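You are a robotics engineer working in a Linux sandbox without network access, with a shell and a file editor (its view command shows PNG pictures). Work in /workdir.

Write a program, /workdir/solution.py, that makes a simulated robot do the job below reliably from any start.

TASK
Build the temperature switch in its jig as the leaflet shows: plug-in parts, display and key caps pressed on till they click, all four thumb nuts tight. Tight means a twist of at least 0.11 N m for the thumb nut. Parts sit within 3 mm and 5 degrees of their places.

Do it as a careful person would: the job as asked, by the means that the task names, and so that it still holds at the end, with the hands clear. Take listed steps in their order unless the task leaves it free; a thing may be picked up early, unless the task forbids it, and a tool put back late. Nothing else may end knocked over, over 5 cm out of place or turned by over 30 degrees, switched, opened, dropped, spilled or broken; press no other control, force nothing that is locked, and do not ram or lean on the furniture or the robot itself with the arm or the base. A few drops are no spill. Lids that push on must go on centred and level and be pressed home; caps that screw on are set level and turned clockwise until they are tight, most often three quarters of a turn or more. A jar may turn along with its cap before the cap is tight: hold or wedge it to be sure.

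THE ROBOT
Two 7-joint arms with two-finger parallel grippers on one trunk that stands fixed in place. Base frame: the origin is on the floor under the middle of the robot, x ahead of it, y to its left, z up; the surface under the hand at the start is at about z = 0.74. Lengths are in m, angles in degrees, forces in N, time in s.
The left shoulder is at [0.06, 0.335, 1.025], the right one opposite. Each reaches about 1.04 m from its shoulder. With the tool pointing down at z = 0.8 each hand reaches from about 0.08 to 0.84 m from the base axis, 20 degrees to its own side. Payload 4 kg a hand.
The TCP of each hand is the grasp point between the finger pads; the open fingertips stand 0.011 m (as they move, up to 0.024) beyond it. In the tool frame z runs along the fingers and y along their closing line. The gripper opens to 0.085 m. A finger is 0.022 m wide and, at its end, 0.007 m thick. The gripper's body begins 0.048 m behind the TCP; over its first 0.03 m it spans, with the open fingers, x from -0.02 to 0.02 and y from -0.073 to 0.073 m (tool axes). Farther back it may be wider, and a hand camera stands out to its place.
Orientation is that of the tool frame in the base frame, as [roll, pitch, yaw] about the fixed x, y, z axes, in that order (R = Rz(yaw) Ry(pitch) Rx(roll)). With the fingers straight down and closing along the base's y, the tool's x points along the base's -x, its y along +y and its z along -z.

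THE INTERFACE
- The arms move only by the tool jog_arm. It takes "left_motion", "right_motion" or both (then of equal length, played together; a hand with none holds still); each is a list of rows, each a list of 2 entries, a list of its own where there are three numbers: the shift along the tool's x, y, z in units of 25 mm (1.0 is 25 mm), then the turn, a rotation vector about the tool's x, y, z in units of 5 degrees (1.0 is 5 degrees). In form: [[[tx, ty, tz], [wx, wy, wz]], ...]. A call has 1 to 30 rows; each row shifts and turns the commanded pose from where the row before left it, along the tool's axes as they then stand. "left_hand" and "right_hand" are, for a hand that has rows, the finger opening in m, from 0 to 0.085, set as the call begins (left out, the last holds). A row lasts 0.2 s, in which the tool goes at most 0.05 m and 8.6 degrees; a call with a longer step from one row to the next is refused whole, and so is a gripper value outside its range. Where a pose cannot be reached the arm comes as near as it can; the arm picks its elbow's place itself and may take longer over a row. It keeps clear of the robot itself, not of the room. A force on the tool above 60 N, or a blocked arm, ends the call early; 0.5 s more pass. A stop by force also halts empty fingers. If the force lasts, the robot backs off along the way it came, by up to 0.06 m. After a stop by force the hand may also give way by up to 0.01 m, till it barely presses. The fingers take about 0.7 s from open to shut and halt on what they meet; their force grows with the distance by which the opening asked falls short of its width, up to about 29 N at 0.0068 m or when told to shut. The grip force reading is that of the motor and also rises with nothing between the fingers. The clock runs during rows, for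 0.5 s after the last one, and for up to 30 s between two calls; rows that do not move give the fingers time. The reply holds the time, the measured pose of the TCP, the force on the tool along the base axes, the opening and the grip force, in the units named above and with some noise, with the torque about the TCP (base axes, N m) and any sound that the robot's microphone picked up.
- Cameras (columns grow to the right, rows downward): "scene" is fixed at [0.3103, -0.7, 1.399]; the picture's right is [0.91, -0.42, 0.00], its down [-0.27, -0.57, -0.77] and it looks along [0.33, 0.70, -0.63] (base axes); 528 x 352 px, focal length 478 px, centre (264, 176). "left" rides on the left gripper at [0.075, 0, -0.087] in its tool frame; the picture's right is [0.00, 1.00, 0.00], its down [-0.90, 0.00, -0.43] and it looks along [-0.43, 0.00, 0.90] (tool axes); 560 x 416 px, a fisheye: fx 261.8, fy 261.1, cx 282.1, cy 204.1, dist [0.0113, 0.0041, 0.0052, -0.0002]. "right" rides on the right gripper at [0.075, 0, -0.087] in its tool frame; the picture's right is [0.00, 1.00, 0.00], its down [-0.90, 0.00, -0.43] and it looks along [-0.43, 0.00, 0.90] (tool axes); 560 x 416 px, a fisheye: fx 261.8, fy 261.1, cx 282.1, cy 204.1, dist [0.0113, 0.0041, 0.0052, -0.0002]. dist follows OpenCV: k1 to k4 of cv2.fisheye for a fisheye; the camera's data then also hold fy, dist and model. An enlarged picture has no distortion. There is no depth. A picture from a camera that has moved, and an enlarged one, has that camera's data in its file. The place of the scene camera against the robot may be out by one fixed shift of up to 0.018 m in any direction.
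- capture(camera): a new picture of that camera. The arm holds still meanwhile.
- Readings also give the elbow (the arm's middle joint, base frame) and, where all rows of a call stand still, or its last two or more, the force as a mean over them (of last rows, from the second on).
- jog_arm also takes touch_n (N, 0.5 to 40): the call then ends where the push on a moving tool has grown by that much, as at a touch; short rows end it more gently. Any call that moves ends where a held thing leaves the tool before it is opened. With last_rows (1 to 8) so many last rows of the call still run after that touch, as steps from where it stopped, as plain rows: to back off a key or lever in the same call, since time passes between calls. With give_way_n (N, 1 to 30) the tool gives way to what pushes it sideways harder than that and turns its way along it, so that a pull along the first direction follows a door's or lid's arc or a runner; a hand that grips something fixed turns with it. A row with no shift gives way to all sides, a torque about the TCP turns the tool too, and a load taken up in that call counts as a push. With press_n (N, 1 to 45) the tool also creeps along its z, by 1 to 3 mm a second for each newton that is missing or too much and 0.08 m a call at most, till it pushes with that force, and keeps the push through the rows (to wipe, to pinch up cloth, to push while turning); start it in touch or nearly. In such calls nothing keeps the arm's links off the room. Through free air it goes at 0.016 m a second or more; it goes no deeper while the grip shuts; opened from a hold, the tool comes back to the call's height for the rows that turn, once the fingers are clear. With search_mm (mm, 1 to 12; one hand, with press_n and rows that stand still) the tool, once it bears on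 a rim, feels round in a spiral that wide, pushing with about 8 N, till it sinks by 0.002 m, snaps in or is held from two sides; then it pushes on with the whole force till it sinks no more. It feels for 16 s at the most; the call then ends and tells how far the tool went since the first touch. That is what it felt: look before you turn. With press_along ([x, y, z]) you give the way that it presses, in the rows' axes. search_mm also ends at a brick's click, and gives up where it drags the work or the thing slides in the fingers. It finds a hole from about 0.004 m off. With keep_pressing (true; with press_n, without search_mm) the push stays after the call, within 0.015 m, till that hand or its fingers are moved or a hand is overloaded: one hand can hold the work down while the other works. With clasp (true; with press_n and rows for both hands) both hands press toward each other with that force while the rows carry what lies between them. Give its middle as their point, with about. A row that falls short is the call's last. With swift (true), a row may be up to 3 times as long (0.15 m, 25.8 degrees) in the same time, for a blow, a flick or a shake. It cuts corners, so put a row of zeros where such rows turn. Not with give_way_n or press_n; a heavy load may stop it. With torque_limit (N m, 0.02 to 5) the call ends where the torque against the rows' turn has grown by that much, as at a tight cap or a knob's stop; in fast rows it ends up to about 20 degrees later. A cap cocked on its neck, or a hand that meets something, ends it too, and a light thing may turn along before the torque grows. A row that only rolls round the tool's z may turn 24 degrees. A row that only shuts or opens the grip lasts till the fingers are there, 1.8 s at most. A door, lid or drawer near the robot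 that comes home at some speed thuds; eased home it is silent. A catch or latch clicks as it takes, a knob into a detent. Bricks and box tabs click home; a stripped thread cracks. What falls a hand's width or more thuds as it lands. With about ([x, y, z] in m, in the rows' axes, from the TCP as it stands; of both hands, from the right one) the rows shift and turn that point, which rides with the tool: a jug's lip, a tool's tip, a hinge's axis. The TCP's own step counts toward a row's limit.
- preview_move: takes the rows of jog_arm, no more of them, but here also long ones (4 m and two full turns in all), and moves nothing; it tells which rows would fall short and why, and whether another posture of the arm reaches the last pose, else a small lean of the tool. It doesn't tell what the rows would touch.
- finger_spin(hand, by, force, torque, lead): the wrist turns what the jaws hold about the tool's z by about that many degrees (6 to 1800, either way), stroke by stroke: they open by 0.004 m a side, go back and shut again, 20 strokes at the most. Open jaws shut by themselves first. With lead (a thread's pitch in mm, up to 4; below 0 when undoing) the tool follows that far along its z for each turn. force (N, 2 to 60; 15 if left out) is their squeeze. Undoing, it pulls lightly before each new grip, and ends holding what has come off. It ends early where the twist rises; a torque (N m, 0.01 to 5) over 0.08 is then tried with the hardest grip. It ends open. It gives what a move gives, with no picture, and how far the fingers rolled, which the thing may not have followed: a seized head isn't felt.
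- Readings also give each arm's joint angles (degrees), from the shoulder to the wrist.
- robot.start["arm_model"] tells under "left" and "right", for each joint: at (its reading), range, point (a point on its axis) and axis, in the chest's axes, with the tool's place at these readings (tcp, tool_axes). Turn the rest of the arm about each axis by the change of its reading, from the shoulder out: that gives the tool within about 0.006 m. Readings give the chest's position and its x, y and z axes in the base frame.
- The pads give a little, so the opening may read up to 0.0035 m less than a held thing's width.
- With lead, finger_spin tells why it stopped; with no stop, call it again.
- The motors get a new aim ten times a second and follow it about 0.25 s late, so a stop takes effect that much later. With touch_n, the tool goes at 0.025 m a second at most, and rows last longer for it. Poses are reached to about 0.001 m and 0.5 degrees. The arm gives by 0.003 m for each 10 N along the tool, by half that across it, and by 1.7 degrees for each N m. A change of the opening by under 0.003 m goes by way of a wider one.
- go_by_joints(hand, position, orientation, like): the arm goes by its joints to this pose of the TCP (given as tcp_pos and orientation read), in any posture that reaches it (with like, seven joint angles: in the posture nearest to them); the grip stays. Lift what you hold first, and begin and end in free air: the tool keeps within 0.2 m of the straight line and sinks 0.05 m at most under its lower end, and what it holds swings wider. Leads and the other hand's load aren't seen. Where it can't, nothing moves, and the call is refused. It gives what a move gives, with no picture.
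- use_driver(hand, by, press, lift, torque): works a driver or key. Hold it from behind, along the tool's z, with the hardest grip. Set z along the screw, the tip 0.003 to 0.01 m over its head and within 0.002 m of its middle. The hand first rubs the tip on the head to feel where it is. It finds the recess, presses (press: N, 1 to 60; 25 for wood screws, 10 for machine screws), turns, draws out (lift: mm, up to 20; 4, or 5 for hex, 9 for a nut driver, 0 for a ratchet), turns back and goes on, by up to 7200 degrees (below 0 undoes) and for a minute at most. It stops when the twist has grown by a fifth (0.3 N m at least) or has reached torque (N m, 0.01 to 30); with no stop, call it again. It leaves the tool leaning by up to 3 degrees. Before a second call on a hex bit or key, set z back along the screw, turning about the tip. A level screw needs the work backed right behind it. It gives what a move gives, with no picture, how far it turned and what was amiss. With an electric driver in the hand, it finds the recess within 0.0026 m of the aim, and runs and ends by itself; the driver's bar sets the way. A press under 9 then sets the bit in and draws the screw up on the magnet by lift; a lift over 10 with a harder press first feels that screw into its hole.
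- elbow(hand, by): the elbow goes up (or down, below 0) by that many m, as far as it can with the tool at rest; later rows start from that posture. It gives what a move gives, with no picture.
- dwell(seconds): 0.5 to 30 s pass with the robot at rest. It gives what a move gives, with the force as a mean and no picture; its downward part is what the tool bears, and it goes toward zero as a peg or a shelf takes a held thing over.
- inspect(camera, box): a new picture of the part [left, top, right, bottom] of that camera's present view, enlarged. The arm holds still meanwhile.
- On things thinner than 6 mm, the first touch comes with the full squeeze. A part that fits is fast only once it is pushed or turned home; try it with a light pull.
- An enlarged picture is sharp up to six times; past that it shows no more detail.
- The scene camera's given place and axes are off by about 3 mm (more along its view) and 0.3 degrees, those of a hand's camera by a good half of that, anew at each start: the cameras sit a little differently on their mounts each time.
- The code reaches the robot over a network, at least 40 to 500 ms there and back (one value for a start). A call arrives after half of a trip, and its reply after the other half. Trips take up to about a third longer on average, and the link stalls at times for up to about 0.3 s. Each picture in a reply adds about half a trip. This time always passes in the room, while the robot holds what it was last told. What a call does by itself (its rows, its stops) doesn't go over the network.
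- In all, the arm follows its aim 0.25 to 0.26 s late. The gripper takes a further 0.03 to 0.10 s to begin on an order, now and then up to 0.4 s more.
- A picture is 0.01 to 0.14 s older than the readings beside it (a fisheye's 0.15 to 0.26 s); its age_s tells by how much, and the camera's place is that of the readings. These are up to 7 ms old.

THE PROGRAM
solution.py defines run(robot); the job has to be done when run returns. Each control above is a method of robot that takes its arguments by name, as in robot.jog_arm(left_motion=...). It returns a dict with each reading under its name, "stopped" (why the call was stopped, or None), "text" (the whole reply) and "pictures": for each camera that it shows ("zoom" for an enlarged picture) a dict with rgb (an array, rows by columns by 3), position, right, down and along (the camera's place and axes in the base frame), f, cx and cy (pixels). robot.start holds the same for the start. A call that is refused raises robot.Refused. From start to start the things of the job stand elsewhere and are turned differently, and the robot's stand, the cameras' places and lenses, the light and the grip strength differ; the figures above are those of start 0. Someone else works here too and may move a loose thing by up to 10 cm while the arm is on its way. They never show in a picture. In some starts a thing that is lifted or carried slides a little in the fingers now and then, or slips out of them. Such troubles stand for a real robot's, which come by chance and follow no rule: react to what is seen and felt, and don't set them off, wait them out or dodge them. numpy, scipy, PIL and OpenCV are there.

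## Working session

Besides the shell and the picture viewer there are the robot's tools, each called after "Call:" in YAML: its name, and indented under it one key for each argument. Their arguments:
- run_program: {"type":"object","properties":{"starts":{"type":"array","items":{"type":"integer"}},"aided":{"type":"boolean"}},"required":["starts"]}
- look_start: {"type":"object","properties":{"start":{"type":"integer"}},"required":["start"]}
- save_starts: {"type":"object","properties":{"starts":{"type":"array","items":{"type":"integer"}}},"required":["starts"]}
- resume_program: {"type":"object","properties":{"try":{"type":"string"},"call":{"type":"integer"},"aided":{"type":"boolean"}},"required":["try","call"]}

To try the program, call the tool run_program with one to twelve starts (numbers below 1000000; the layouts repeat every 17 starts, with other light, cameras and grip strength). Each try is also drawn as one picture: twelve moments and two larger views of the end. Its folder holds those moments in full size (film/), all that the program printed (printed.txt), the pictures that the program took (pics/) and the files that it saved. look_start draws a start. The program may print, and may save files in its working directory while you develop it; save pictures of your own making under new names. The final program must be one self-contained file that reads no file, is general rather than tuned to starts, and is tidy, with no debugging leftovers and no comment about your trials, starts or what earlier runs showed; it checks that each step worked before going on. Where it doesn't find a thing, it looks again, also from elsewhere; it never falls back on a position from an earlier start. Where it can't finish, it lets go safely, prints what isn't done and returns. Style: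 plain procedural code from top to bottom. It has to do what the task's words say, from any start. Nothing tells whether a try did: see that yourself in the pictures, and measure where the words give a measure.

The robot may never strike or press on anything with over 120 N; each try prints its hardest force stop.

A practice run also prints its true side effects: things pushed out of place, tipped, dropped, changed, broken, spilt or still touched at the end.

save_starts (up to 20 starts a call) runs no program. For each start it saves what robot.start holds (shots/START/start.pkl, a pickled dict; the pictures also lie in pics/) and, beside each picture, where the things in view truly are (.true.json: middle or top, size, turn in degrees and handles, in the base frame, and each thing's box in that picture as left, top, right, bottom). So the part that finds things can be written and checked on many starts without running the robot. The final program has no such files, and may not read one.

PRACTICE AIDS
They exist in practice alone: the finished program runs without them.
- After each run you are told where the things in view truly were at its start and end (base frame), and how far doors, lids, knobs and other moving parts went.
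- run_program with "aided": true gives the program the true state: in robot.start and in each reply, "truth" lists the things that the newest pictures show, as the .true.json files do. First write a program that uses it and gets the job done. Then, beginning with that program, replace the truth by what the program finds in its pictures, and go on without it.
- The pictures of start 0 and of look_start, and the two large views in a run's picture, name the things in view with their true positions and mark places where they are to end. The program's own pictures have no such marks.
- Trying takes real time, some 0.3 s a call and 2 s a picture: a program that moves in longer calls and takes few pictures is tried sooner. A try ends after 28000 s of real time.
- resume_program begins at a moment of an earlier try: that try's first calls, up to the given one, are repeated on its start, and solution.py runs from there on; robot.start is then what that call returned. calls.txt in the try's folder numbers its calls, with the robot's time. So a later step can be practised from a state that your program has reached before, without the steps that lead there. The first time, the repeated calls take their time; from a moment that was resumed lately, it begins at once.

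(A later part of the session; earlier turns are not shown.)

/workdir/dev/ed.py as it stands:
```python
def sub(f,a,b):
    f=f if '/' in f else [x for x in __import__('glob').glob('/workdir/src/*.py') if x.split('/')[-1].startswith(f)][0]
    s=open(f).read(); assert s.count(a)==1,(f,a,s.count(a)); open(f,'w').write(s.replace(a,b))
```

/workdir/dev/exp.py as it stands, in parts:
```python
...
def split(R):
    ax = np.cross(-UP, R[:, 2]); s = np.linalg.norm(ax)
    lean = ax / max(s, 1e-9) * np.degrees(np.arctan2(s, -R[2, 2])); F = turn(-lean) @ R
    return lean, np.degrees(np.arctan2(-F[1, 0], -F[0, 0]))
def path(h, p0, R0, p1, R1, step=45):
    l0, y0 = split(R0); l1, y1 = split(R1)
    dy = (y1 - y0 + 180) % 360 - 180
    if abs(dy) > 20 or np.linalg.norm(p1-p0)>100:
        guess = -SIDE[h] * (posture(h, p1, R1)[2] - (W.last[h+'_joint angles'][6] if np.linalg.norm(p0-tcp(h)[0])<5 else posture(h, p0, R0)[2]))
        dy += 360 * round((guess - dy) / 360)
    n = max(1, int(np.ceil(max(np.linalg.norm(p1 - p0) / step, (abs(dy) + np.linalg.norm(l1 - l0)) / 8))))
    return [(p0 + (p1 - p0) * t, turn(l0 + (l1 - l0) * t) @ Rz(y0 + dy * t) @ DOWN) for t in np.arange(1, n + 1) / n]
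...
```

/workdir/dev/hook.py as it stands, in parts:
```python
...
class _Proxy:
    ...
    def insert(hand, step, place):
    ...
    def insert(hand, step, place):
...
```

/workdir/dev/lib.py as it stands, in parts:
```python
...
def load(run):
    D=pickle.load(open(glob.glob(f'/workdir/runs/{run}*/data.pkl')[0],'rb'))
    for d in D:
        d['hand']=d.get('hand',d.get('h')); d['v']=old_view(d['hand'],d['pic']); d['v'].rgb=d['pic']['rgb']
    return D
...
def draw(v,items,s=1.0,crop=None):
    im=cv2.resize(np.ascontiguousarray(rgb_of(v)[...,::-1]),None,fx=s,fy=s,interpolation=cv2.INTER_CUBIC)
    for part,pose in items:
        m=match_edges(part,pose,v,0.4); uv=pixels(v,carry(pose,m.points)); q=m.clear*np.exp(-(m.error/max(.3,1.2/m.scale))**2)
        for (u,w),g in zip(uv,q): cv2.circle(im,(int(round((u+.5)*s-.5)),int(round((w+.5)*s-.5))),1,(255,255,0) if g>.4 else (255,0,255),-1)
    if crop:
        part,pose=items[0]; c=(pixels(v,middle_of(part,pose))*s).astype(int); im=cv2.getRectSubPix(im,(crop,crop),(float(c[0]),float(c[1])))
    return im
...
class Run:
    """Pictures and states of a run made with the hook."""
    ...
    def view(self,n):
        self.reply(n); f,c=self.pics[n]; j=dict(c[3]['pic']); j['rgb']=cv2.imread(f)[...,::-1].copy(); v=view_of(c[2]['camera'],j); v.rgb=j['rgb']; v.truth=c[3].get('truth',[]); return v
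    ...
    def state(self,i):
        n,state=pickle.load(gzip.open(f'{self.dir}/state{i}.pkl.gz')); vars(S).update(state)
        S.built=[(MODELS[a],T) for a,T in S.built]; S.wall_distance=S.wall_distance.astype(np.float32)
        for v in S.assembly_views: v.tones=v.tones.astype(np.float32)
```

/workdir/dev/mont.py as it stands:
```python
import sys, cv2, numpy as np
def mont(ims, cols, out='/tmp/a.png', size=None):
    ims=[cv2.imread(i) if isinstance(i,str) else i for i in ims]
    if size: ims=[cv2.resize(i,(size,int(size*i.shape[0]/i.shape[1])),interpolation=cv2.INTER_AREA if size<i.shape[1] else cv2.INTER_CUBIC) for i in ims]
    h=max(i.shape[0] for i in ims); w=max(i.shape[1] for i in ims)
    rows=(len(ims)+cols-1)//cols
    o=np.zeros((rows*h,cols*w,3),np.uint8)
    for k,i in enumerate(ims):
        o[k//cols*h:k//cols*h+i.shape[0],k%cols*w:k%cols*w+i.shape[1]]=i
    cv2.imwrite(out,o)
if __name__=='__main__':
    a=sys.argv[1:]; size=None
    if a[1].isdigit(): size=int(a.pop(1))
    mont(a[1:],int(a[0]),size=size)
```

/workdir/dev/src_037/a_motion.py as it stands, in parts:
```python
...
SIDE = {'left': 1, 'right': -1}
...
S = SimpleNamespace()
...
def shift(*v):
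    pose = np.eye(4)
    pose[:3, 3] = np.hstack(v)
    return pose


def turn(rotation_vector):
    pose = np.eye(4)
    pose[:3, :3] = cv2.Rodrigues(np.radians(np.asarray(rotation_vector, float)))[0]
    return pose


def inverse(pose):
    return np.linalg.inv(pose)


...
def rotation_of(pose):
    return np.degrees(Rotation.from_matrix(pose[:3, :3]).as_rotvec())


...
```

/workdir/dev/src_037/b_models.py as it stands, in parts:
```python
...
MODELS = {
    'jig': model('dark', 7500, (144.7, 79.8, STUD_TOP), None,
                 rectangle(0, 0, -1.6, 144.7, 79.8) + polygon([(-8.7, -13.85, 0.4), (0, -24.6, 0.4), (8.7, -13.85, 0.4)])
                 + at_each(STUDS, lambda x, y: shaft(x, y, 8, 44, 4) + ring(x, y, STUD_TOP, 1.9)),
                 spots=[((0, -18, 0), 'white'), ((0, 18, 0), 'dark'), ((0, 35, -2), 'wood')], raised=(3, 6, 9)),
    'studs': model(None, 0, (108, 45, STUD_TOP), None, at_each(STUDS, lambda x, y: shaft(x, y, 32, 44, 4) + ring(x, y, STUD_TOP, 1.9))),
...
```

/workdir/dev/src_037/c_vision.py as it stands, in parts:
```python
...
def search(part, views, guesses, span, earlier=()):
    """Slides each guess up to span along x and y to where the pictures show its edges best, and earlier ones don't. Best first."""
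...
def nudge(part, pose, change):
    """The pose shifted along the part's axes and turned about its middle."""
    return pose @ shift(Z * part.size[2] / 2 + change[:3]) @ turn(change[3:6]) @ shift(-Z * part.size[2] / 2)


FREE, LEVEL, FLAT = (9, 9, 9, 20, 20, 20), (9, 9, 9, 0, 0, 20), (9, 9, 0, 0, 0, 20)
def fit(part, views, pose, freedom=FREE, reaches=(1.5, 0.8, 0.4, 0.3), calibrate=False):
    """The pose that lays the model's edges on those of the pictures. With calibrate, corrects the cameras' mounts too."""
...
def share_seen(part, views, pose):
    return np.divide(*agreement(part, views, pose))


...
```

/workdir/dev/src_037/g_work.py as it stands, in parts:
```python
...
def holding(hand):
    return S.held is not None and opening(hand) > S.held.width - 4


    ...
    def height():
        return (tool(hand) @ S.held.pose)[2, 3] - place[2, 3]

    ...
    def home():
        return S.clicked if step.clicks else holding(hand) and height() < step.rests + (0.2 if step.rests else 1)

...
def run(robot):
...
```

```bash
cd /workdir; cat > dev/t30.py <<'E'
from lib import *
def setup(R):
    R.state(0); n0=pickle.load(gzip.open(f'{R.dir}/state0.pkl.gz'))[0]
    good=dict(S.mount),S.jig.copy()
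    S.mount={h:np.eye(4) for h in SIDE}
    ns=[n for n in R.pics if n<=n0][:-2][-10:]
    views=[R.view(n) for n in ns]
    return views,good
if __name__=='__main__':
    R=Run('038_start77'); views,good=setup(R); J=MODELS['jig']
    print([v.hand for v in views])
    a=[draw(v,[(J,good[1])],0.7) for v in views if v.hand=='left']
    print('raw',[round(share_seen(J,[v],good[1]),2) for v in views])
    S.mount=good[0]
    print('cal',[round(share_seen(J,[v],good[1]),2) for v in views])
    b=[draw(v,[(J,good[1])],0.7) for v in views if v.hand=='left']
    mont(a+b,5)
E
cd dev; python3 t30.py
```

```text
['right', 'right', 'right', 'right', 'right', 'left', 'left', 'left', 'left', 'left']
raw [np.float64(0.43), np.float64(0.14), np.float64(0.29), np.float64(0.19), np.float64(0.18), np.float64(0.13), np.float64(0.23), np.float64(0.14), np.float64(0.29), np.float64(0.18)]
cal [np.float64(0.92), np.float64(0.82), np.float64(0.86), np.float64(0.9), np.float64(0.91), np.float64(0.37), np.float64(0.21), np.float64(0.28), np.float64(0.16), np.float64(0.32)]
```

View /tmp/a.png

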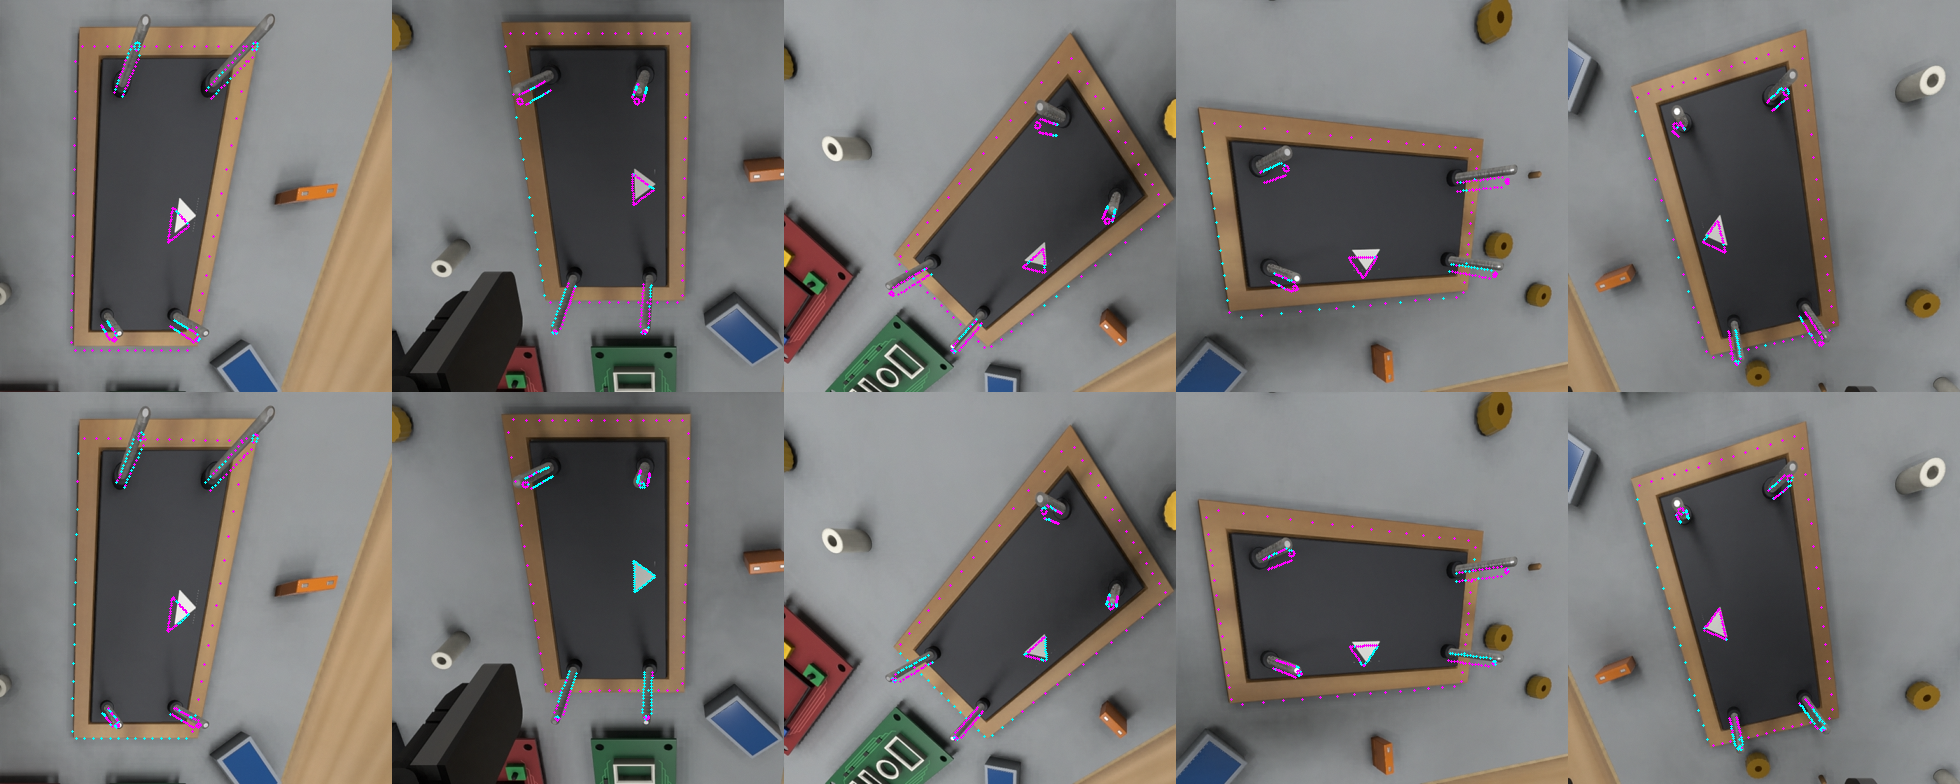

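```bash
cd /workdir; python3 - <<'E'
import sys; sys.path.insert(0,'dev')
from ed import sub
sub('c_',"""        return nudge(part, start, change[0]), {**S.mount, **{h: shift(c[:3]) @ turn(c[3:]) for h, c in zip(hands, change[1:])}}
""","""        return nudge(part, start, change[0]), {**S.mount, **{h: shift(c[:3]) @ turn(c[3:]) for h, c in zip(hands, change[1:])}}
""")
sub('c_',"""    start, x = pose, np.zeros(len(spread))
""","""    start, x = pose, np.hstack([np.zeros(6)] + [np.hstack([S.mount[h][:3, 3], rotation_of(S.mount[h])]) / MOUNT_PLAY for h in hands])
""")
sub('c_',"""[(3, 3, 3, 0.4, 0.4, 0.4)] * len(hands)""","""[MOUNT_PLAY] * len(hands)""")
sub('c_',"""(9, 9, 0, 0, 0, 20)

""","""(9, 9, 0, 0, 0, 20)
MOUNT_PLAY = (3, 3, 3, 0.4, 0.4, 0.4)

""")
sub('e_',"""def set_up():""","""def calibrated(views, pose):
    \"\"\"The jig's pose, fitted together with the cameras' mounts. A mount that its pictures belie is fitted from other guesses.\"\"\"
    part, shares, results = MODELS['jig'], dict.fromkeys(SIDE, 0), []
    for guess in sorted(product((0, -4, 4), repeat=3), key=np.linalg.norm):
        S.mount = {hand: S.mount[hand] if shares[hand] > 0.7 else shift(guess) for hand in SIDE}
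        found = fit(part, views, pose, FLAT, (5, 4, 3, 2, 1.2, 0.8, 0.5, 0.4, 0.3), calibrate=True)
        shares = {hand: share_seen(part, [view for view in views if view.hand == hand], found) for hand in SIDE}
        results.append((min(shares.values()), found, S.mount))
        if results[-1][0] > 0.7:
            break
        if max(shares.values()) > 0.7:
            pose = found
    _, found, S.mount = max(results, key=lambda result: result[0])
    return found


def set_up():""")
sub('e_',"""fit(MODELS['jig'], views, upright, FLAT, (5, 4, 3, 2, 1.2, 0.8, 0.5, 0.4, 0.3), calibrate=True)""","""calibrated(views, upright)""")
E
cat > dev/t31.py <<'E'
from t30 import *
import t30,lib
J=MODELS['jig']; rng=np.random.default_rng(int(sys.argv[1]))
cnt=[0]; f0=lib.fit
def f(*a,**k): cnt[0]+=1; return f0(*a,**k)
lib.fit=f
for name in sys.argv[2:]:
    R=Run(name); views,good=setup(R)
    for trial in range(3):
        S.mount={h:np.eye(4) for h in SIDE}; extra={h:np.eye(4) for h in SIDE}
        vs=views
        if trial:
            # make the true mount error a large random one
            want={h:shift(rng.normal(0,4,3))@turn(rng.normal(0,.25,3)) for h in SIDE}
            vs=[SimpleNamespace(**{**vars(v),'camera':v.camera@base[v.hand]@inverse(want[v.hand])}) for v in views]
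        first=fit(J,vs[:2],good[1],LEVEL,(5,4,3,2,1,.5)); first[2,3]=good[1][2,3]
        cnt[0]=0; t=time.process_time()
        P=calibrated(vs,first)
        if not trial: base=dict(S.mount)
        print(name,cnt[0],f'{time.process_time()-t:.0f}s',pp(P),[round(float(share_seen(J,[v for v in vs if v.hand==h],P)),2) for h in SIDE],pm() if not trial else {h:(want[h][:3,3].round(1).tolist(),(S.mount[h][:3,3]-want[h][:3,3]).round(1).tolist()) for h in SIDE},flush=True)
E
cd dev; export OMP_NUM_THREADS=1 OPENBLAS_NUM_THREADS=1; (timeout 200 python3 t31.py 1 038_start77 038_start74 033_start53 033_start55 033_start56 033_start57 033_start58 034_start9 > /tmp/o1 2>&1 &  timeout 200 python3 t31.py 2 033_start59 033_start62 033_start64 035_start1 035_start10 035_start13 035_start35 035_start8 >/tmp/o2 2>&1; wait); cat /tmp/o1 /tmp/o2
```

```text
038_start77 3 1s [639.95 -79.72 756.6 ] tilt 0.0 yaw -90.0 [0.88, 0.87] {'left': [-1.08, 1.72, 5.47, -0.14, -0.01, -0.12], 'right': [0.65, 2.4, -2.04, 0.13, 0.07, 0.17]}
038_start77 1 0s [639.95 -79.72 756.6 ] tilt 0.0 yaw -90.0 [0.88, 0.87] {'left': ([1.4, 3.3, 1.3], [-0.0, 0.0, 0.0]), 'right': ([-2.1, 2.3, 1.5], [0.0, -0.0, -0.0])}
038_start77 1 0s [639.95 -79.71 756.6 ] tilt 0.0 yaw -90.0 [0.88, 0.87] {'left': ([-2.9, -0.7, -1.9], [-0.0, 0.0, 0.0]), 'right': ([-3.1, -1.0, 0.0], [0.0, 0.0, 0.0])}
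038_start74 1 0s [589.81  69.95 756.6 ] tilt 0.0 yaw -89.9 [0.86, 0.88] {'left': [0.0, -0.17, -1.74, 0.02, 0.04, 0.11], 'right': [-1.92, 1.34, -2.91, 0.08, -0.11, 0.11]}
038_start74 27 5s [587.    70.31 756.6 ] tilt 0.0 yaw -89.2 [0.32, 0.31] {'left': ([-10.8, -7.6, -0.7], [9.0, 5.3, -5.6]), 'right': ([8.5, -4.4, -1.5], [-5.5, 9.7, -4.1])}
038_start74 1 0s [589.81  69.95 756.6 ] tilt 0.0 yaw -89.9 [0.86, 0.88] {'left': ([-2.1, -6.6, 0.7], [-0.0, 0.0, 0.0]), 'right': ([-0.3, -3.8, -0.4], [-0.0, 0.0, 0.0])}
033_start53 1 0s [590.4   69.94 756.7 ] tilt 0.0 yaw -90.0 [0.87, 0.85] {'left': [-0.37, 0.2, -0.25, 0.06, 0.07, -0.05], 'right': [-0.04, 3.29, 1.91, -0.09, -0.03, 0.05]}
033_start53 7 1s [590.4   69.94 756.7 ] tilt 0.0 yaw -89.9 [0.87, 0.85] {'left': ([2.4, 3.6, 1.3], [-0.0, 0.0, 0.0]), 'right': ([3.5, -4.3, 3.7], [-0.0, 0.0, -0.0])}
033_start53 1 0s [590.4   69.94 756.7 ] tilt 0.0 yaw -90.0 [0.87, 0.85] {'left': ([0.2, 1.1, -3.9], [-0.0, 0.0, 0.0]), 'right': ([0.9, 3.0, -6.6], [0.0, -0.0, 0.0])}
033_start55 1 0s [590.04 -29.55 756.8 ] tilt 0.0 yaw -90.0 [0.83, 0.88] {'left': [-0.22, -0.58, -2.09, -0.05, -0.12, 0.11], 'right': [-1.8, 0.64, -4.31, -0.12, 0.18, 0.13]}
033_start55 1 0s [590.04 -29.55 756.8 ] tilt 0.0 yaw -90.0 [0.83, 0.88] {'left': ([-3.2, 3.0, 1.0], [-0.0, -0.0, -0.0]), 'right': ([-0.4, -1.8, 3.1], [-0.0, 0.0, -0.0])}
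033_start55 2 0s [590.04 -29.55 756.8 ] tilt 0.0 yaw -90.0 [0.83, 0.88] {'left': ([3.5, 2.7, -2.6], [-0.0, -0.0, -0.0]), 'right': ([3.5, 1.0, -0.4], [-0.0, 0.0, 0.0])}
033_start56 1 0s [589.76 -79.64 756.9 ] tilt 0.0 yaw -89.9 [0.86, 0.89] {'left': [0.2, -0.63, 0.61, 0.01, 0.03, -0.01], 'right': [0.28, -1.95, -2.76, -0.25, -0.1, -0.19]}
033_start56 1 0s [589.76 -79.64 756.9 ] tilt 0.0 yaw -89.9 [0.86, 0.89] {'left': ([-0.6, 0.1, -5.7], [-0.0, -0.0, 0.0]), 'right': ([-0.5, 2.7, 4.9], [0.0, -0.0, -0.0])}
033_start56 7 1s [589.75 -79.64 756.9 ] tilt 0.0 yaw -89.9 [0.86, 0.89] {'left': ([7.0, -0.4, -2.8], [-0.0, 0.0, 0.0]), 'right': ([0.1, 0.1, -2.9], [-0.0, -0.0, -0.0])}
033_start57 1 0s [589.93  70.24 756.8 ] tilt 0.0 yaw -89.9 [0.87, 0.78] {'left': [0.85, 1.74, -0.25, -0.01, -0.13, -0.08], 'right': [-1.68, 0.17, -2.76, -0.1, -0.11, -0.02]}
033_start57 24 5s [589.93  70.24 756.8 ] tilt 0.0 yaw -89.9 [0.87, 0.78] {'left': ([6.1, -6.1, -9.9], [0.0, 0.0, 0.0]), 'right': ([-5.0, 2.4, -3.4], [0.0, -0.0, 0.0])}
033_start57 4 1s [589.93  70.24 756.8 ] tilt 0.0 yaw -89.9 [0.87, 0.78] {'left': ([-1.6, 1.1, -0.7], [0.0, 0.0, 0.0]), 'right': ([0.0, -4.5, -4.4], [-0.0, -0.0, -0.0])}
033_start58 1 0s [590.34 -30.01 756.7 ] tilt 0.0 yaw -90.0 [0.82, 0.88] {'left': [-0.91, -0.85, 1.42, -0.17, -0.04, -0.03], 'right': [-0.51, 0.66, -0.7, 0.12, -0.09, -0.09]}
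033_start58 7 2s [590.32 -30.02 756.7 ] tilt 0.0 yaw -90.0 [0.81, 0.88] {'left': ([2.0, -1.7, -0.9], [0.2, -0.2, 0.2]), 'right': ([3.3, -2.4, -4.2], [-0.0, 0.0, 0.0])}
033_start58 1 0s [590.32 -30.05 756.7 ] tilt 0.0 yaw -90.0 [0.76, 0.88] {'left': ([-4.7, 0.6, -8.6], [0.7, 0.5, 0.3]), 'right': ([-2.5, 0.9, 2.8], [-0.1, 0.1, -0.0])}
034_start9 1 0s [639.92 -79.86 756.8 ] tilt 0.0 yaw -90.0 [0.88, 0.91] {'left': [-1.05, 0.93, 3.33, -0.0, 0.2, 0.09], 'right': [1.52, 1.88, -1.43, 0.05, 0.15, 0.11]}
034_start9 1 0s [639.92 -79.86 756.8 ] tilt 0.0 yaw -90.0 [0.88, 0.91] {'left': ([-2.4, -0.5, -0.3], [0.0, 0.0, 0.0]), 'right': ([-6.7, 3.3, -2.3], [0.0, -0.0, -0.0])}
034_start9 2 0s [639.92 -79.86 756.8 ] tilt 0.0 yaw -90.0 [0.88, 0.91] {'left': ([2.0, 0.6, -3.7], [-0.0, -0.0, -0.0]), 'right': ([-3.1, 0.3, -6.2], [-0.0, 0.0, 0.0])}
033_start59 1 0s [590.11 -29.8  756.6 ] tilt 0.0 yaw -89.9 [0.84, 0.84] {'left': [0.14, 0.48, 0.97, 0.03, -0.07, -0.05], 'right': [1.12, 0.65, -3.34, -0.07, -0.01, 0.03]}
033_start59 1 0s [590.11 -29.8  756.6 ] tilt 0.0 yaw -89.9 [0.83, 0.84] {'left': ([0.8, -2.1, -1.7], [0.0, 0.1, 0.0]), 'right': ([-1.3, 3.1, 1.1], [0.0, -0.0, -0.0])}
033_start59 1 0s [590.11 -29.8  756.6 ] tilt 0.0 yaw -89.9 [0.84, 0.84] {'left': ([-1.3, -3.2, 1.8], [0.0, 0.0, 0.0]), 'right': ([0.5, -3.6, 3.4], [0.0, 0.0, -0.0])}
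033_start62 1 0s [589.97  70.23 756.9 ] tilt 0.0 yaw -89.9 [0.8, 0.88] {'left': [-0.0, 2.69, -2.71, 0.03, 0.19, -0.08], 'right': [-1.59, 0.34, -0.78, 0.09, 0.11, -0.21]}
033_start62 23 4s [589.97  70.23 756.9 ] tilt 0.0 yaw -89.9 [0.8, 0.88] {'left': ([-4.0, 3.1, 8.2], [-0.0, -0.0, -0.0]), 'right': ([3.4, 0.5, 4.3], [-0.0, 0.0, 0.0])}
033_start62 1 0s [589.97  70.23 756.9 ] tilt 0.0 yaw -89.9 [0.8, 0.88] {'left': ([-0.7, 3.5, -4.5], [0.0, 0.0, 0.0]), 'right': ([-3.1, -4.3, -2.3], [0.0, 0.0, -0.0])}
033_start64 1 0s [590.06  20.36 756.8 ] tilt 0.0 yaw -90.0 [0.88, 0.79] {'left': [0.49, 1.41, 4.71, 0.04, -0.03, -0.07], 'right': [-2.16, -1.22, -5.31, -0.1, -0.03, 0.06]}
033_start64 15 3s [590.06  20.36 756.8 ] tilt 0.0 yaw -90.0 [0.88, 0.79] {'left': ([-7.5, 4.5, 4.1], [0.0, 0.0, 0.0]), 'right': ([0.4, 4.0, 9.5], [-0.0, -0.0, -0.0])}
033_start64 14 3s [590.06  20.36 756.8 ] tilt 0.0 yaw -90.0 [0.88, 0.79] {'left': ([2.6, -0.8, -0.7], [0.0, 0.0, 0.0]), 'right': ([-6.1, -9.7, 4.8], [0.1, -0.0, -0.0])}
035_start1 1 0s [590.2   70.17 756.9 ] tilt 0.0 yaw -90.1 [0.84, 0.92] {'left': [-2.2, 0.28, -0.98, -0.02, 0.19, -0.04], 'right': [-1.41, 0.07, -0.69, -0.09, -0.18, 0.15]}
035_start1 3 1s [590.2   70.17 756.9 ] tilt 0.0 yaw -90.1 [0.84, 0.92] {'left': ([-3.0, 1.9, -0.3], [0.0, 0.0, 0.0]), 'right': ([1.4, 1.7, -1.1], [-0.0, 0.0, 0.0])}
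035_start1 1 0s [590.2   70.17 756.9 ] tilt 0.0 yaw -90.1 [0.84, 0.92] {'left': ([-3.0, -0.5, -3.6], [-0.0, 0.0, 0.0]), 'right': ([5.7, -2.7, 0.6], [-0.0, 0.0, 0.0])}
035_start10 1 0s [590.19 -80.04 756.8 ] tilt 0.0 yaw -90.0 [0.8, 0.86] {'left': [0.44, 0.45, 2.26, -0.11, -0.03, -0.21], 'right': [1.64, 0.21, -2.63, -0.02, 0.03, -0.12]}
035_start10 1 0s [590.2  -80.04 756.8 ] tilt 0.0 yaw -90.0 [0.8, 0.86] {'left': ([-1.7, -2.8, -2.7], [0.0, -0.0, 0.0]), 'right': ([1.6, 3.6, 2.6], [0.0, -0.0, -0.0])}
035_start10 27 6s [587.73 -81.35 756.8 ] tilt 0.0 yaw -90.0 [0.36, 0.43] {'left': ([7.5, -4.2, 3.9], [-1.7, -0.5, -0.5]), 'right': ([3.6, -0.6, -3.9], [-0.7, 1.6, 1.8])}
035_start13 1 0s [590.18  19.83 756.7 ] tilt 0.0 yaw -90.0 [0.82, 0.86] {'left': [1.77, -1.25, 3.67, -0.09, -0.24, 0.09], 'right': [0.87, 0.3, -0.69, 0.01, 0.12, -0.11]}
035_start13 1 0s [590.19  19.84 756.7 ] tilt 0.0 yaw -90.1 [0.78, 0.86] {'left': ([-3.0, -0.2, -0.7], [1.2, 0.7, 0.2]), 'right': ([-2.2, -2.1, -5.4], [0.0, -0.0, -0.0])}
035_start13 7 2s [590.18  19.83 756.7 ] tilt 0.0 yaw -90.0 [0.82, 0.86] {'left': ([5.3, -3.2, 2.2], [0.0, 0.0, 0.0]), 'right': ([2.0, -3.7, -3.2], [-0.0, 0.0, -0.0])}
035_start35 1 0s [590.2   70.01 756.9 ] tilt 0.0 yaw -90.0 [0.82, 0.87] {'left': [-2.47, 0.35, -2.15, -0.13, 0.15, -0.08], 'right': [1.05, 1.53, -2.44, -0.14, -0.18, -0.0]}
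035_start35 21 5s [590.2   70.01 756.9 ] tilt 0.0 yaw -90.0 [0.82, 0.87] {'left': ([-6.2, 2.6, -3.6], [0.0, -0.0, -0.0]), 'right': ([-5.6, 1.7, -3.6], [0.0, -0.0, 0.0])}
035_start35 1 0s [590.2  70.  756.9] tilt 0.0 yaw -90.0 [0.82, 0.87] {'left': ([1.1, 3.0, 2.6], [-0.0, -0.0, -0.0]), 'right': ([-0.8, -8.5, 3.0], [0.0, 0.0, 0.0])}
035_start8 1 0s [590.01 -30.1  756.9 ] tilt 0.0 yaw -90.0 [0.89, 0.83] {'left': [-1.33, 0.25, -0.03, -0.08, 0.05, -0.1], 'right': [1.55, 0.39, -1.24, -0.08, -0.1, 0.12]}
035_start8 7 1s [590.01 -30.1  756.9 ] tilt 0.0 yaw -90.0 [0.89, 0.83] {'left': ([2.7, 0.9, -4.0], [-0.0, 0.0, 0.0]), 'right': ([4.2, 2.0, -7.9], [0.0, -0.0, -0.0])}
035_start8 7 2s [590.01 -30.1  756.9 ] tilt 0.0 yaw -90.0 [0.89, 0.83] {'left': ([3.2, -4.4, -3.5], [-0.0, 0.0, 0.0]), 'right': ([3.0, -1.1, 2.3], [0.0, 0.0, 0.0])}
```

```bash
cd /workdir; python3 - <<'E'
import re
s=open('src/e_find.py').read()
a=s.index('def calibrated'); b=s.index('def set_up')
s=s[:a]+'''def calibrated(views, pose):
    """The jig's pose, fitted together with the cameras' mounts. Each mount starts from the guess that leads to the best match."""
    part = MODELS['jig']
    for hand in SIDE:
        own, results = [view for view in views if view.hand == hand], []
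        for guess in product((0, -4, 4), repeat=3):
            S.mount = {**S.mount, hand: shift(guess)}
            found = fit(part, own, search(part, own, [pose], 12)[0][1], FLAT, (4, 3, 2, 1.2, 0.8, 0.5, 0.4, 0.3), calibrate=True)
            results.append((share_seen(part, own, found), found, S.mount[hand]))
        _, pose, mount = max(results, key=lambda result: result[0])
        mounts[hand] = mount
    S.mount = mounts
    return fit(part, views, pose, FLAT, (1.2, 0.8, 0.5, 0.4, 0.3), calibrate=True)


'''.replace("part = MODELS['jig']\n","part, mounts = MODELS['jig'], {}\n").replace("_, pose, mount = max(results, key=lambda result: result[0])\n        mounts[hand] = mount","_, pose, mounts[hand] = max(results, key=lambda result: result[0])").replace("{**S.mount, hand: shift(guess)}","dict.fromkeys(SIDE, shift(guess))")+s[b:]
open('src/e_find.py','w').write(s)
E
sed -n '/^def calibrated/,/^def set_up/p' src/e_find.py
cd dev; export OMP_NUM_THREADS=1 OPENBLAS_NUM_THREADS=1; (timeout 240 python3 t31.py 1 038_start77 038_start74 033_start53 033_start55 033_start56 033_start57 033_start58 > /tmp/o1 2>&1 &  timeout 240 python3 t31.py 2 033_start59 033_start62 033_start64 035_start1 035_start10 035_start13 035_start35 >/tmp/o2 2>&1; wait); cat /tmp/o1 /tmp/o2
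```

```text
def calibrated(views, pose):
    """The jig's pose, fitted together with the cameras' mounts. Each mount starts from the guess that leads to the best match."""
    part, mounts = MODELS['jig'], {}
    for hand in SIDE:
        own, results = [view for view in views if view.hand == hand], []
        for guess in product((0, -4, 4), repeat=3):
            S.mount = dict.fromkeys(SIDE, shift(guess))
            found = fit(part, own, search(part, own, [pose], 12)[0][1], FLAT, (4, 3, 2, 1.2, 0.8, 0.5, 0.4, 0.3), calibrate=True)
            results.append((share_seen(part, own, found), found, S.mount[hand]))
        _, pose, mounts[hand] = max(results, key=lambda result: result[0])
    S.mount = mounts
    return fit(part, views, pose, FLAT, (1.2, 0.8, 0.5, 0.4, 0.3), calibrate=True)


def set_up():
038_start77 55 11s [639.95 -79.71 756.6 ] tilt 0.0 yaw -90.0 [0.88, 0.87] {'left': [-1.08, 1.72, 5.47, -0.14, -0.01, -0.12], 'right': [0.65, 2.41, -2.04, 0.13, 0.07, 0.17]}
038_start77 55 11s [639.95 -79.71 756.6 ] tilt 0.0 yaw -90.0 [0.88, 0.87] {'left': ([1.4, 3.3, 1.3], [0.0, 0.0, 0.0]), 'right': ([-2.1, 2.3, 1.5], [0.0, -0.0, 0.0])}
038_start77 55 11s [639.95 -79.72 756.6 ] tilt 0.0 yaw -90.0 [0.88, 0.87] {'left': ([-2.9, -0.7, -1.9], [0.0, 0.0, 0.0]), 'right': ([-3.1, -1.0, 0.0], [0.0, 0.0, 0.0])}
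038_start74 55 12s [589.81  69.95 756.6 ] tilt 0.0 yaw -89.9 [0.86, 0.88] {'left': [0.01, -0.17, -1.74, 0.02, 0.04, 0.11], 'right': [-1.92, 1.34, -2.91, 0.08, -0.11, 0.11]}
038_start74 55 12s [584.42  64.68 756.6 ] tilt 0.0 yaw -89.8 [0.24, 0.56] {'left': ([-10.8, -7.6, -0.7], [9.6, 5.1, 2.4]), 'right': ([8.5, -4.4, -1.5], [-5.5, 4.7, 2.3])}
038_start74 55 12s [589.81  69.95 756.6 ] tilt 0.0 yaw -89.9 [0.86, 0.88] {'left': ([-2.1, -6.6, 0.7], [-0.0, 0.0, -0.0]), 'right': ([-0.3, -3.8, -0.4], [-0.0, 0.0, 0.0])}
033_start53 55 12s [590.4   69.94 756.7 ] tilt 0.0 yaw -89.9 [0.87, 0.86] {'left': [-0.36, 0.21, -0.24, 0.06, 0.07, -0.05], 'right': [-0.09, 3.24, 1.9, -0.11, -0.01, 0.05]}
033_start53 55 12s [590.4   69.94 756.7 ] tilt 0.0 yaw -89.9 [0.87, 0.86] {'left': ([2.4, 3.6, 1.3], [-0.0, 0.0, 0.0]), 'right': ([3.5, -4.3, 3.7], [-0.0, 0.0, -0.0])}
033_start53 55 11s [590.4   69.95 756.7 ] tilt 0.0 yaw -89.9 [0.87, 0.86] {'left': ([0.2, 1.1, -3.9], [-0.0, 0.0, 0.0]), 'right': ([0.9, 3.0, -6.6], [0.0, 0.0, 0.0])}
033_start55 55 10s [590.04 -29.55 756.8 ] tilt 0.0 yaw -90.0 [0.83, 0.88] {'left': [-0.24, -0.58, -2.09, -0.05, -0.11, 0.11], 'right': [-1.79, 0.64, -4.31, -0.12, 0.17, 0.13]}
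033_start55 55 10s [590.04 -29.55 756.8 ] tilt 0.0 yaw -90.0 [0.83, 0.88] {'left': ([-3.2, 3.0, 1.0], [0.0, -0.0, -0.0]), 'right': ([-0.4, -1.8, 3.1], [-0.0, 0.0, -0.0])}
033_start55 55 10s [590.04 -29.55 756.8 ] tilt 0.0 yaw -90.0 [0.83, 0.88] {'left': ([3.5, 2.7, -2.6], [-0.0, -0.0, -0.0]), 'right': ([3.5, 1.0, -0.4], [-0.0, -0.0, -0.0])}
033_start56 55 10s [589.76 -79.64 756.9 ] tilt 0.0 yaw -89.9 [0.86, 0.89] {'left': [0.21, -0.63, 0.61, 0.02, 0.03, -0.01], 'right': [0.29, -1.96, -2.76, -0.25, -0.1, -0.19]}
033_start56 55 11s [589.76 -79.64 756.9 ] tilt 0.0 yaw -89.9 [0.86, 0.89] {'left': ([-0.6, 0.1, -5.7], [0.0, -0.0, -0.0]), 'right': ([-0.5, 2.7, 4.9], [-0.0, -0.0, -0.0])}
033_start56 55 11s [589.76 -79.64 756.9 ] tilt 0.0 yaw -89.9 [0.86, 0.89] {'left': ([7.0, -0.4, -2.8], [-0.0, -0.0, 0.0]), 'right': ([0.1, 0.1, -2.9], [-0.0, -0.0, -0.0])}
033_start57 55 11s [589.93  70.24 756.8 ] tilt 0.0 yaw -89.9 [0.87, 0.78] {'left': [0.85, 1.74, -0.24, -0.01, -0.13, -0.08], 'right': [-1.68, 0.17, -2.76, -0.1, -0.11, -0.02]}
033_start57 55 11s [589.8   70.22 756.8 ] tilt 0.0 yaw -90.0 [0.17, 0.81] {'left': ([6.1, -6.1, -9.9], [-3.0, 9.5, 7.2]), 'right': ([-5.0, 2.4, -3.4], [-0.1, 0.1, -0.0])}
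033_start57 55 11s [589.93  70.24 756.8 ] tilt 0.0 yaw -89.9 [0.87, 0.78] {'left': ([-1.6, 1.1, -0.7], [0.0, 0.0, 0.0]), 'right': ([0.0, -4.5, -4.4], [-0.0, -0.0, -0.0])}
033_start58 55 10s [590.34 -30.01 756.7 ] tilt 0.0 yaw -90.0 [0.82, 0.88] {'left': [-0.88, -0.86, 1.44, -0.17, -0.05, -0.04], 'right': [-0.52, 0.66, -0.7, 0.12, -0.08, -0.09]}
033_start58 55 11s [590.34 -30.01 756.7 ] tilt 0.0 yaw -89.9 [0.82, 0.88] {'left': ([2.0, -1.7, -0.9], [-0.0, -0.0, -0.0]), 'right': ([3.3, -2.4, -4.2], [-0.0, 0.0, 0.0])}
033_start58 55 11s [590.34 -30.01 756.7 ] tilt 0.0 yaw -90.0 [0.82, 0.88] {'left': ([-4.7, 0.6, -8.6], [0.1, -0.1, 0.0]), 'right': ([-2.5, 0.9, 2.8], [0.0, 0.0, -0.0])}
033_start59 55 11s [590.11 -29.8  756.6 ] tilt 0.0 yaw -89.9 [0.84, 0.84] {'left': [0.16, 0.5, 0.98, 0.03, -0.08, -0.05], 'right': [1.11, 0.66, -3.34, -0.07, -0.01, 0.03]}
033_start59 55 11s [590.11 -29.79 756.6 ] tilt 0.0 yaw -89.9 [0.83, 0.84] {'left': ([0.8, -2.1, -1.7], [0.0, 0.0, 0.0]), 'right': ([-1.3, 3.1, 1.1], [0.0, -0.0, -0.0])}
033_start59 55 12s [590.11 -29.8  756.6 ] tilt 0.0 yaw -89.9 [0.83, 0.84] {'left': ([-1.3, -3.2, 1.8], [-0.0, 0.0, -0.0]), 'right': ([0.5, -3.6, 3.4], [0.0, -0.0, -0.0])}
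033_start62 55 12s [589.97  70.23 756.9 ] tilt 0.0 yaw -89.9 [0.8, 0.88] {'left': [-0.01, 2.68, -2.71, 0.02, 0.19, -0.08], 'right': [-1.59, 0.34, -0.78, 0.09, 0.11, -0.21]}
033_start62 55 12s [589.97  70.23 756.9 ] tilt 0.0 yaw -89.9 [0.8, 0.88] {'left': ([-4.0, 3.1, 8.2], [-0.0, 0.0, 0.0]), 'right': ([3.4, 0.5, 4.3], [-0.0, 0.0, -0.0])}
033_start62 55 12s [589.97  70.23 756.9 ] tilt 0.0 yaw -89.9 [0.8, 0.88] {'left': ([-0.7, 3.5, -4.5], [0.0, 0.0, 0.0]), 'right': ([-3.1, -4.3, -2.3], [0.0, 0.0, -0.0])}
033_start64 55 12s [590.06  20.36 756.8 ] tilt 0.0 yaw -90.0 [0.88, 0.79] {'left': [0.48, 1.4, 4.7, 0.04, -0.03, -0.07], 'right': [-2.17, -1.21, -5.31, -0.09, -0.03, 0.07]}
033_start64 55 12s [590.06  20.36 756.8 ] tilt 0.0 yaw -90.0 [0.88, 0.79] {'left': ([-7.5, 4.5, 4.1], [0.0, 0.0, 0.0]), 'right': ([0.4, 4.0, 9.5], [0.0, -0.0, -0.0])}
033_start64 55 11s [590.06  20.36 756.8 ] tilt 0.0 yaw -90.0 [0.88, 0.79] {'left': ([2.6, -0.8, -0.7], [0.0, 0.0, 0.0]), 'right': ([-6.1, -9.7, 4.8], [0.1, -0.0, -0.0])}
035_start1 55 10s [590.2   70.17 756.9 ] tilt 0.0 yaw -90.1 [0.84, 0.92] {'left': [-2.2, 0.28, -0.97, -0.01, 0.19, -0.04], 'right': [-1.41, 0.07, -0.69, -0.09, -0.18, 0.15]}
035_start1 55 11s [590.2   70.17 756.9 ] tilt 0.0 yaw -90.1 [0.84, 0.92] {'left': ([-3.0, 1.9, -0.3], [0.0, 0.0, -0.0]), 'right': ([1.4, 1.7, -1.1], [0.0, 0.0, 0.0])}
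035_start1 55 10s [590.2   70.17 756.9 ] tilt 0.0 yaw -90.1 [0.84, 0.92] {'left': ([-3.0, -0.5, -3.6], [0.0, 0.0, -0.0]), 'right': ([5.7, -2.7, 0.6], [-0.0, 0.0, 0.0])}
035_start10 55 10s [590.2  -80.04 756.8 ] tilt 0.0 yaw -90.0 [0.8, 0.86] {'left': [0.46, 0.4, 2.26, -0.12, -0.03, -0.21], 'right': [1.64, 0.22, -2.62, -0.02, 0.03, -0.12]}
035_start10 55 10s [590.19 -80.04 756.8 ] tilt 0.0 yaw -90.0 [0.81, 0.86] {'left': ([-1.7, -2.8, -2.7], [0.0, 0.1, 0.0]), 'right': ([1.6, 3.6, 2.6], [0.0, -0.0, -0.0])}
035_start10 55 10s [590.2  -80.04 756.8 ] tilt 0.0 yaw -90.0 [0.81, 0.86] {'left': ([7.5, -4.2, 3.9], [-0.0, 0.0, 0.0]), 'right': ([3.6, -0.6, -3.9], [0.0, -0.0, -0.0])}
035_start13 55 11s [590.18  19.83 756.7 ] tilt 0.0 yaw -90.0 [0.82, 0.86] {'left': [1.77, -1.26, 3.67, -0.09, -0.24, 0.09], 'right': [0.87, 0.3, -0.69, 0.01, 0.12, -0.11]}
035_start13 55 11s [590.18  19.83 756.7 ] tilt 0.0 yaw -90.0 [0.82, 0.86] {'left': ([-3.0, -0.2, -0.7], [0.0, -0.0, 0.0]), 'right': ([-2.2, -2.1, -5.4], [0.0, 0.0, 0.0])}
035_start13 55 10s [590.18  19.83 756.7 ] tilt 0.0 yaw -90.0 [0.82, 0.86] {'left': ([5.3, -3.2, 2.2], [0.0, 0.0, 0.0]), 'right': ([2.0, -3.7, -3.2], [-0.0, 0.0, 0.0])}
035_start35 55 10s [590.2   70.01 756.9 ] tilt 0.0 yaw -90.0 [0.82, 0.87] {'left': [-2.48, 0.35, -2.15, -0.13, 0.15, -0.08], 'right': [1.05, 1.54, -2.44, -0.14, -0.18, -0.0]}
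035_start35 55 11s [590.2   70.01 756.9 ] tilt 0.0 yaw -90.0 [0.82, 0.87] {'left': ([-6.2, 2.6, -3.6], [0.0, -0.0, -0.0]), 'right': ([-5.6, 1.7, -3.6], [0.0, 0.0, 0.0])}
035_start35 55 10s [590.2  70.  756.9] tilt 0.0 yaw -90.0 [0.82, 0.87] {'left': ([1.1, 3.0, 2.6], [-0.0, -0.0, -0.0]), 'right': ([-0.8, -8.5, 3.0], [0.0, 0.0, 0.0])}
```

```bash
cd /workdir; python3 - <<'E'
import sys; sys.path.insert(0,'dev')
from ed import sub
sub('g_',"""        return S.clicked if step.clicks else holding(hand) and height() < step.rests + (0.2 if step.rests else 1)
""","""        return S.clicked if step.clicks else holding(hand) and height() < step.rests + slack
""")
sub('g_',"""    \"\"\"Lowers the held part into its place and presses it home. Tells whether it was heard or felt to go in.\"\"\"
    part = S.held.part
""","""    \"\"\"Lowers the held part into its place and presses it home. Tells whether it was heard or felt to go in.

    A pillar that is well down its stud slides home by itself, and pulling it off again could lift the base.\"\"\"
    part = S.held.part
    slack = 0.2 if step.rests else 2 if part.large else 8
""")
E
cat dev/ends.sh; python3 - <<'E'
import glob,os
for d in sorted(glob.glob('/workdir/runs/037_start*')):
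    L=[l.split() for l in open(d+'/calls.txt')]; last=0; long=[]
    for l in L:
        t=float(l[1])
        if t-last>15 and l[3]=='jog_arm': long.append((int(l[0]),round(t-last)))
        last=t
    print(d[-2:],len(L),'spins',sum(l[3]=='finger_spin' for l in L),'looks',sum(l[3]=='inspect' for l in L),'joints',sum(l[3]=='go_by_joints' for l in L),long)
E
bash dev/ends.sh 037 1 400
```

```text
#!/bin/bash
# ends.sh RUN : last close picture(s) of each start of a run -> /tmp/a.png
fs=""; for d in /workdir/runs/$1_*; do fs="$fs $(ls $d/pics/*_zoom.png | sort -V | tail -${2:-1})"; done
python3 /workdir/dev/mont.py 4 ${3:-400} $fs
66 804 spins 32 looks 181 joints 0 [(636, 17), (677, 17)]
67 834 spins 32 looks 187 joints 0 [(108, 33), (112, 33)]
68 723 spins 32 looks 155 joints 0 [(173, 18), (639, 17)]
69 671 spins 32 looks 152 joints 0 []
70 734 spins 32 looks 164 joints 0 [(652, 17)]
71 964 spins 32 looks 244 joints 0 [(176, 22), (195, 19), (336, 16), (418, 16), (430, 16), (775, 18), (781, 18), (878, 17)]
72 820 spins 32 looks 199 joints 0 [(164, 30), (168, 30), (172, 30), (358, 17)]
73 776 spins 32 looks 167 joints 0 [(726, 17), (731, 17)]
74 838 spins 0 looks 158 joints 0 [(197, 17), (293, 17), (304, 17), (315, 17), (337, 18), (353, 17), (381, 17), (392, 17), (403, 17), (436, 17), (474, 17), (517, 17), (529, 17), (556, 17), (567, 17), (574, 17), (595, 17), (616, 17), (638, 17), (653, 17), (721, 17), (732, 17), (739, 17), (820, 17)]
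75 694 spins 31 looks 158 joints 0 []
76 790 spins 31 looks 195 joints 0 [(145, 17), (157, 18), (597, 18), (655, 18), (705, 18)]
77 189 spins 0 looks 62 joints 1 []
```

View /tmp/a.png

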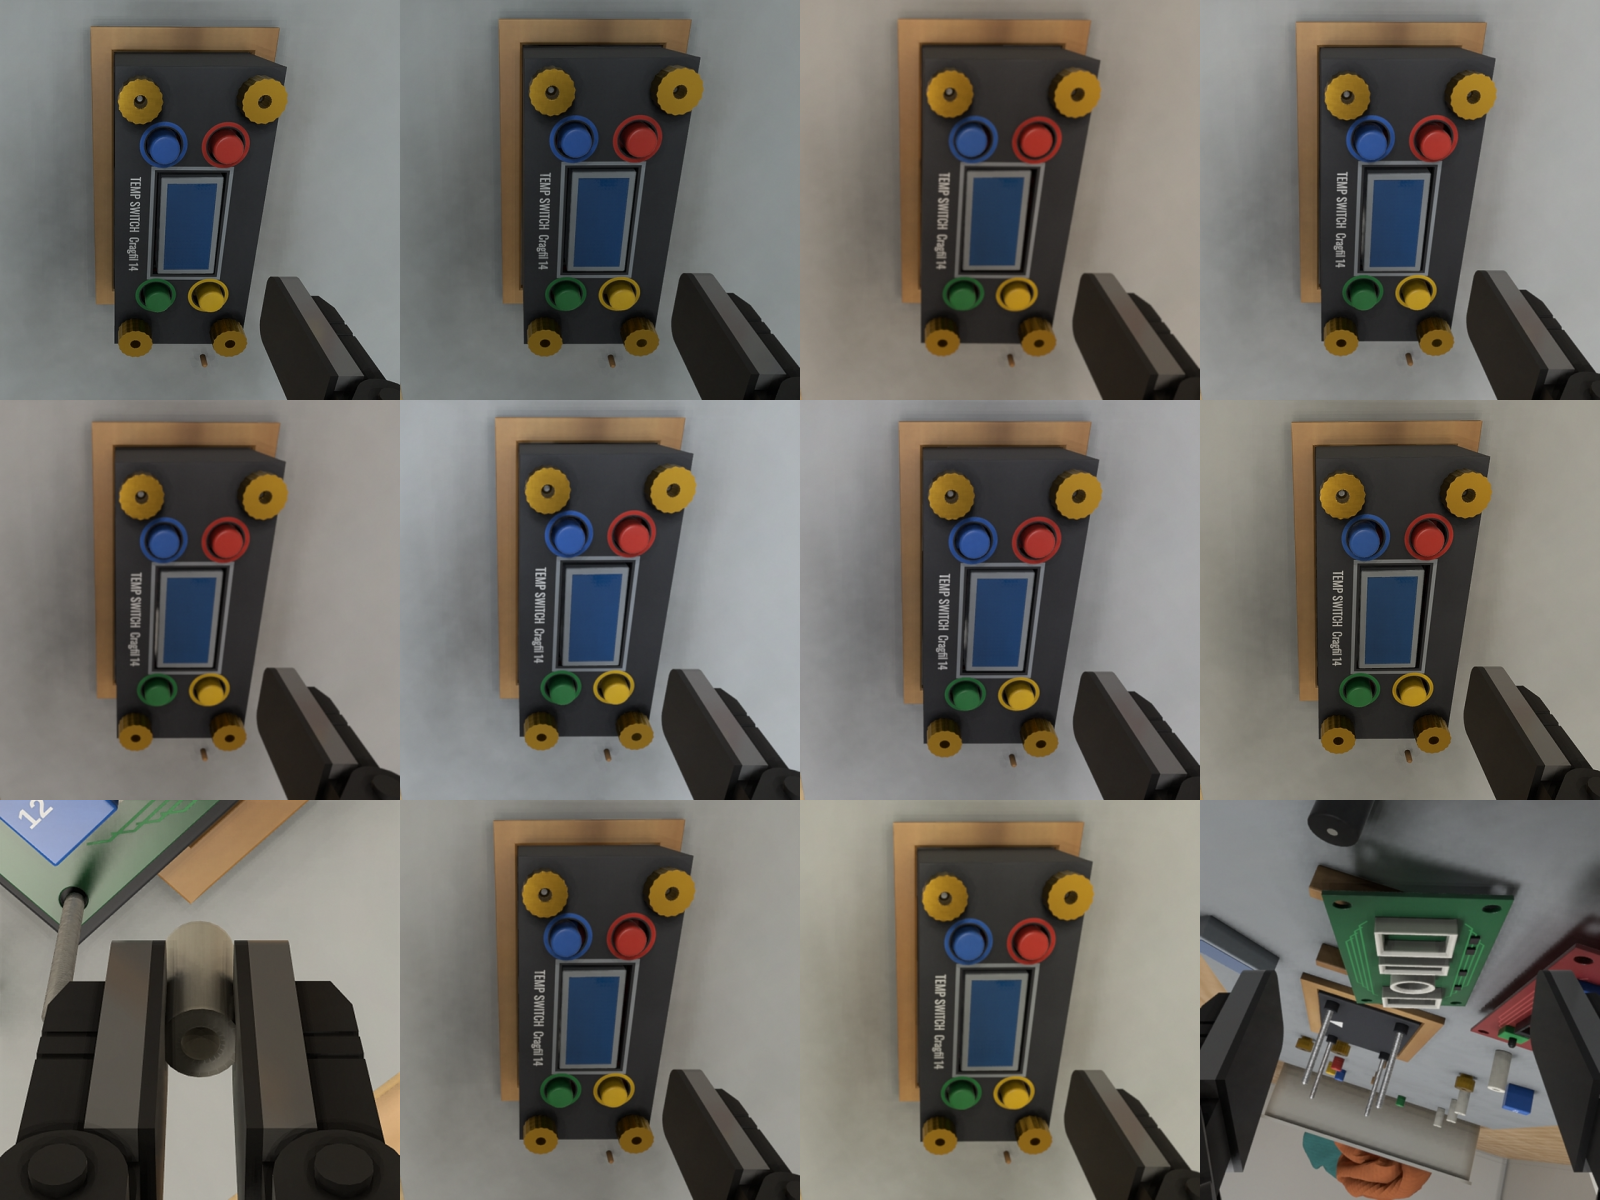

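```bash
cd /workdir; cat > dev/strip.py <<'E'
"""strip.py RUN a b [size cols out]: pictures of calls a..b"""
import glob,cv2,sys,os
sys.path.insert(0,'/workdir/dev')
from mont import mont
def strip(run,a,b,size=160):
    d=glob.glob(f'/workdir/runs/{run}')[0]
    L=[l.split() for l in open(d+'/calls.txt')]; ins=[int(l[0]) for l in L if l[3]=='inspect']
    F=sorted(glob.glob(d+'/pics/*_zoom.png'),key=lambda f:int(os.path.basename(f).split('_')[0])); ims=[]
    for n,f in zip(ins,F):
        if a<=n<=b:
            im=cv2.resize(cv2.imread(f),(size,size),interpolation=cv2.INTER_AREA); cv2.putText(im,f'{run[-2:]}:{n}',(2,14),0,0.45,(0,255,255),1); ims.append(im)
    return ims
if __name__=='__main__':
    ims=[]
    for spec in sys.argv[3:]:
        r,a,b=spec.split(':'); ims+=strip(r,int(a),int(b),int(sys.argv[1]))
    mont(ims,int(sys.argv[2]))
E
python3 dev/strip.py 150 13 037_start71:150:480; cp /tmp/a.png /tmp/b.png; python3 dev/strip.py 150 13 037_start67:98:150 037_start72:150:215 037_start76:130:200 037_start71:760:900
```

```text
(no output)
```

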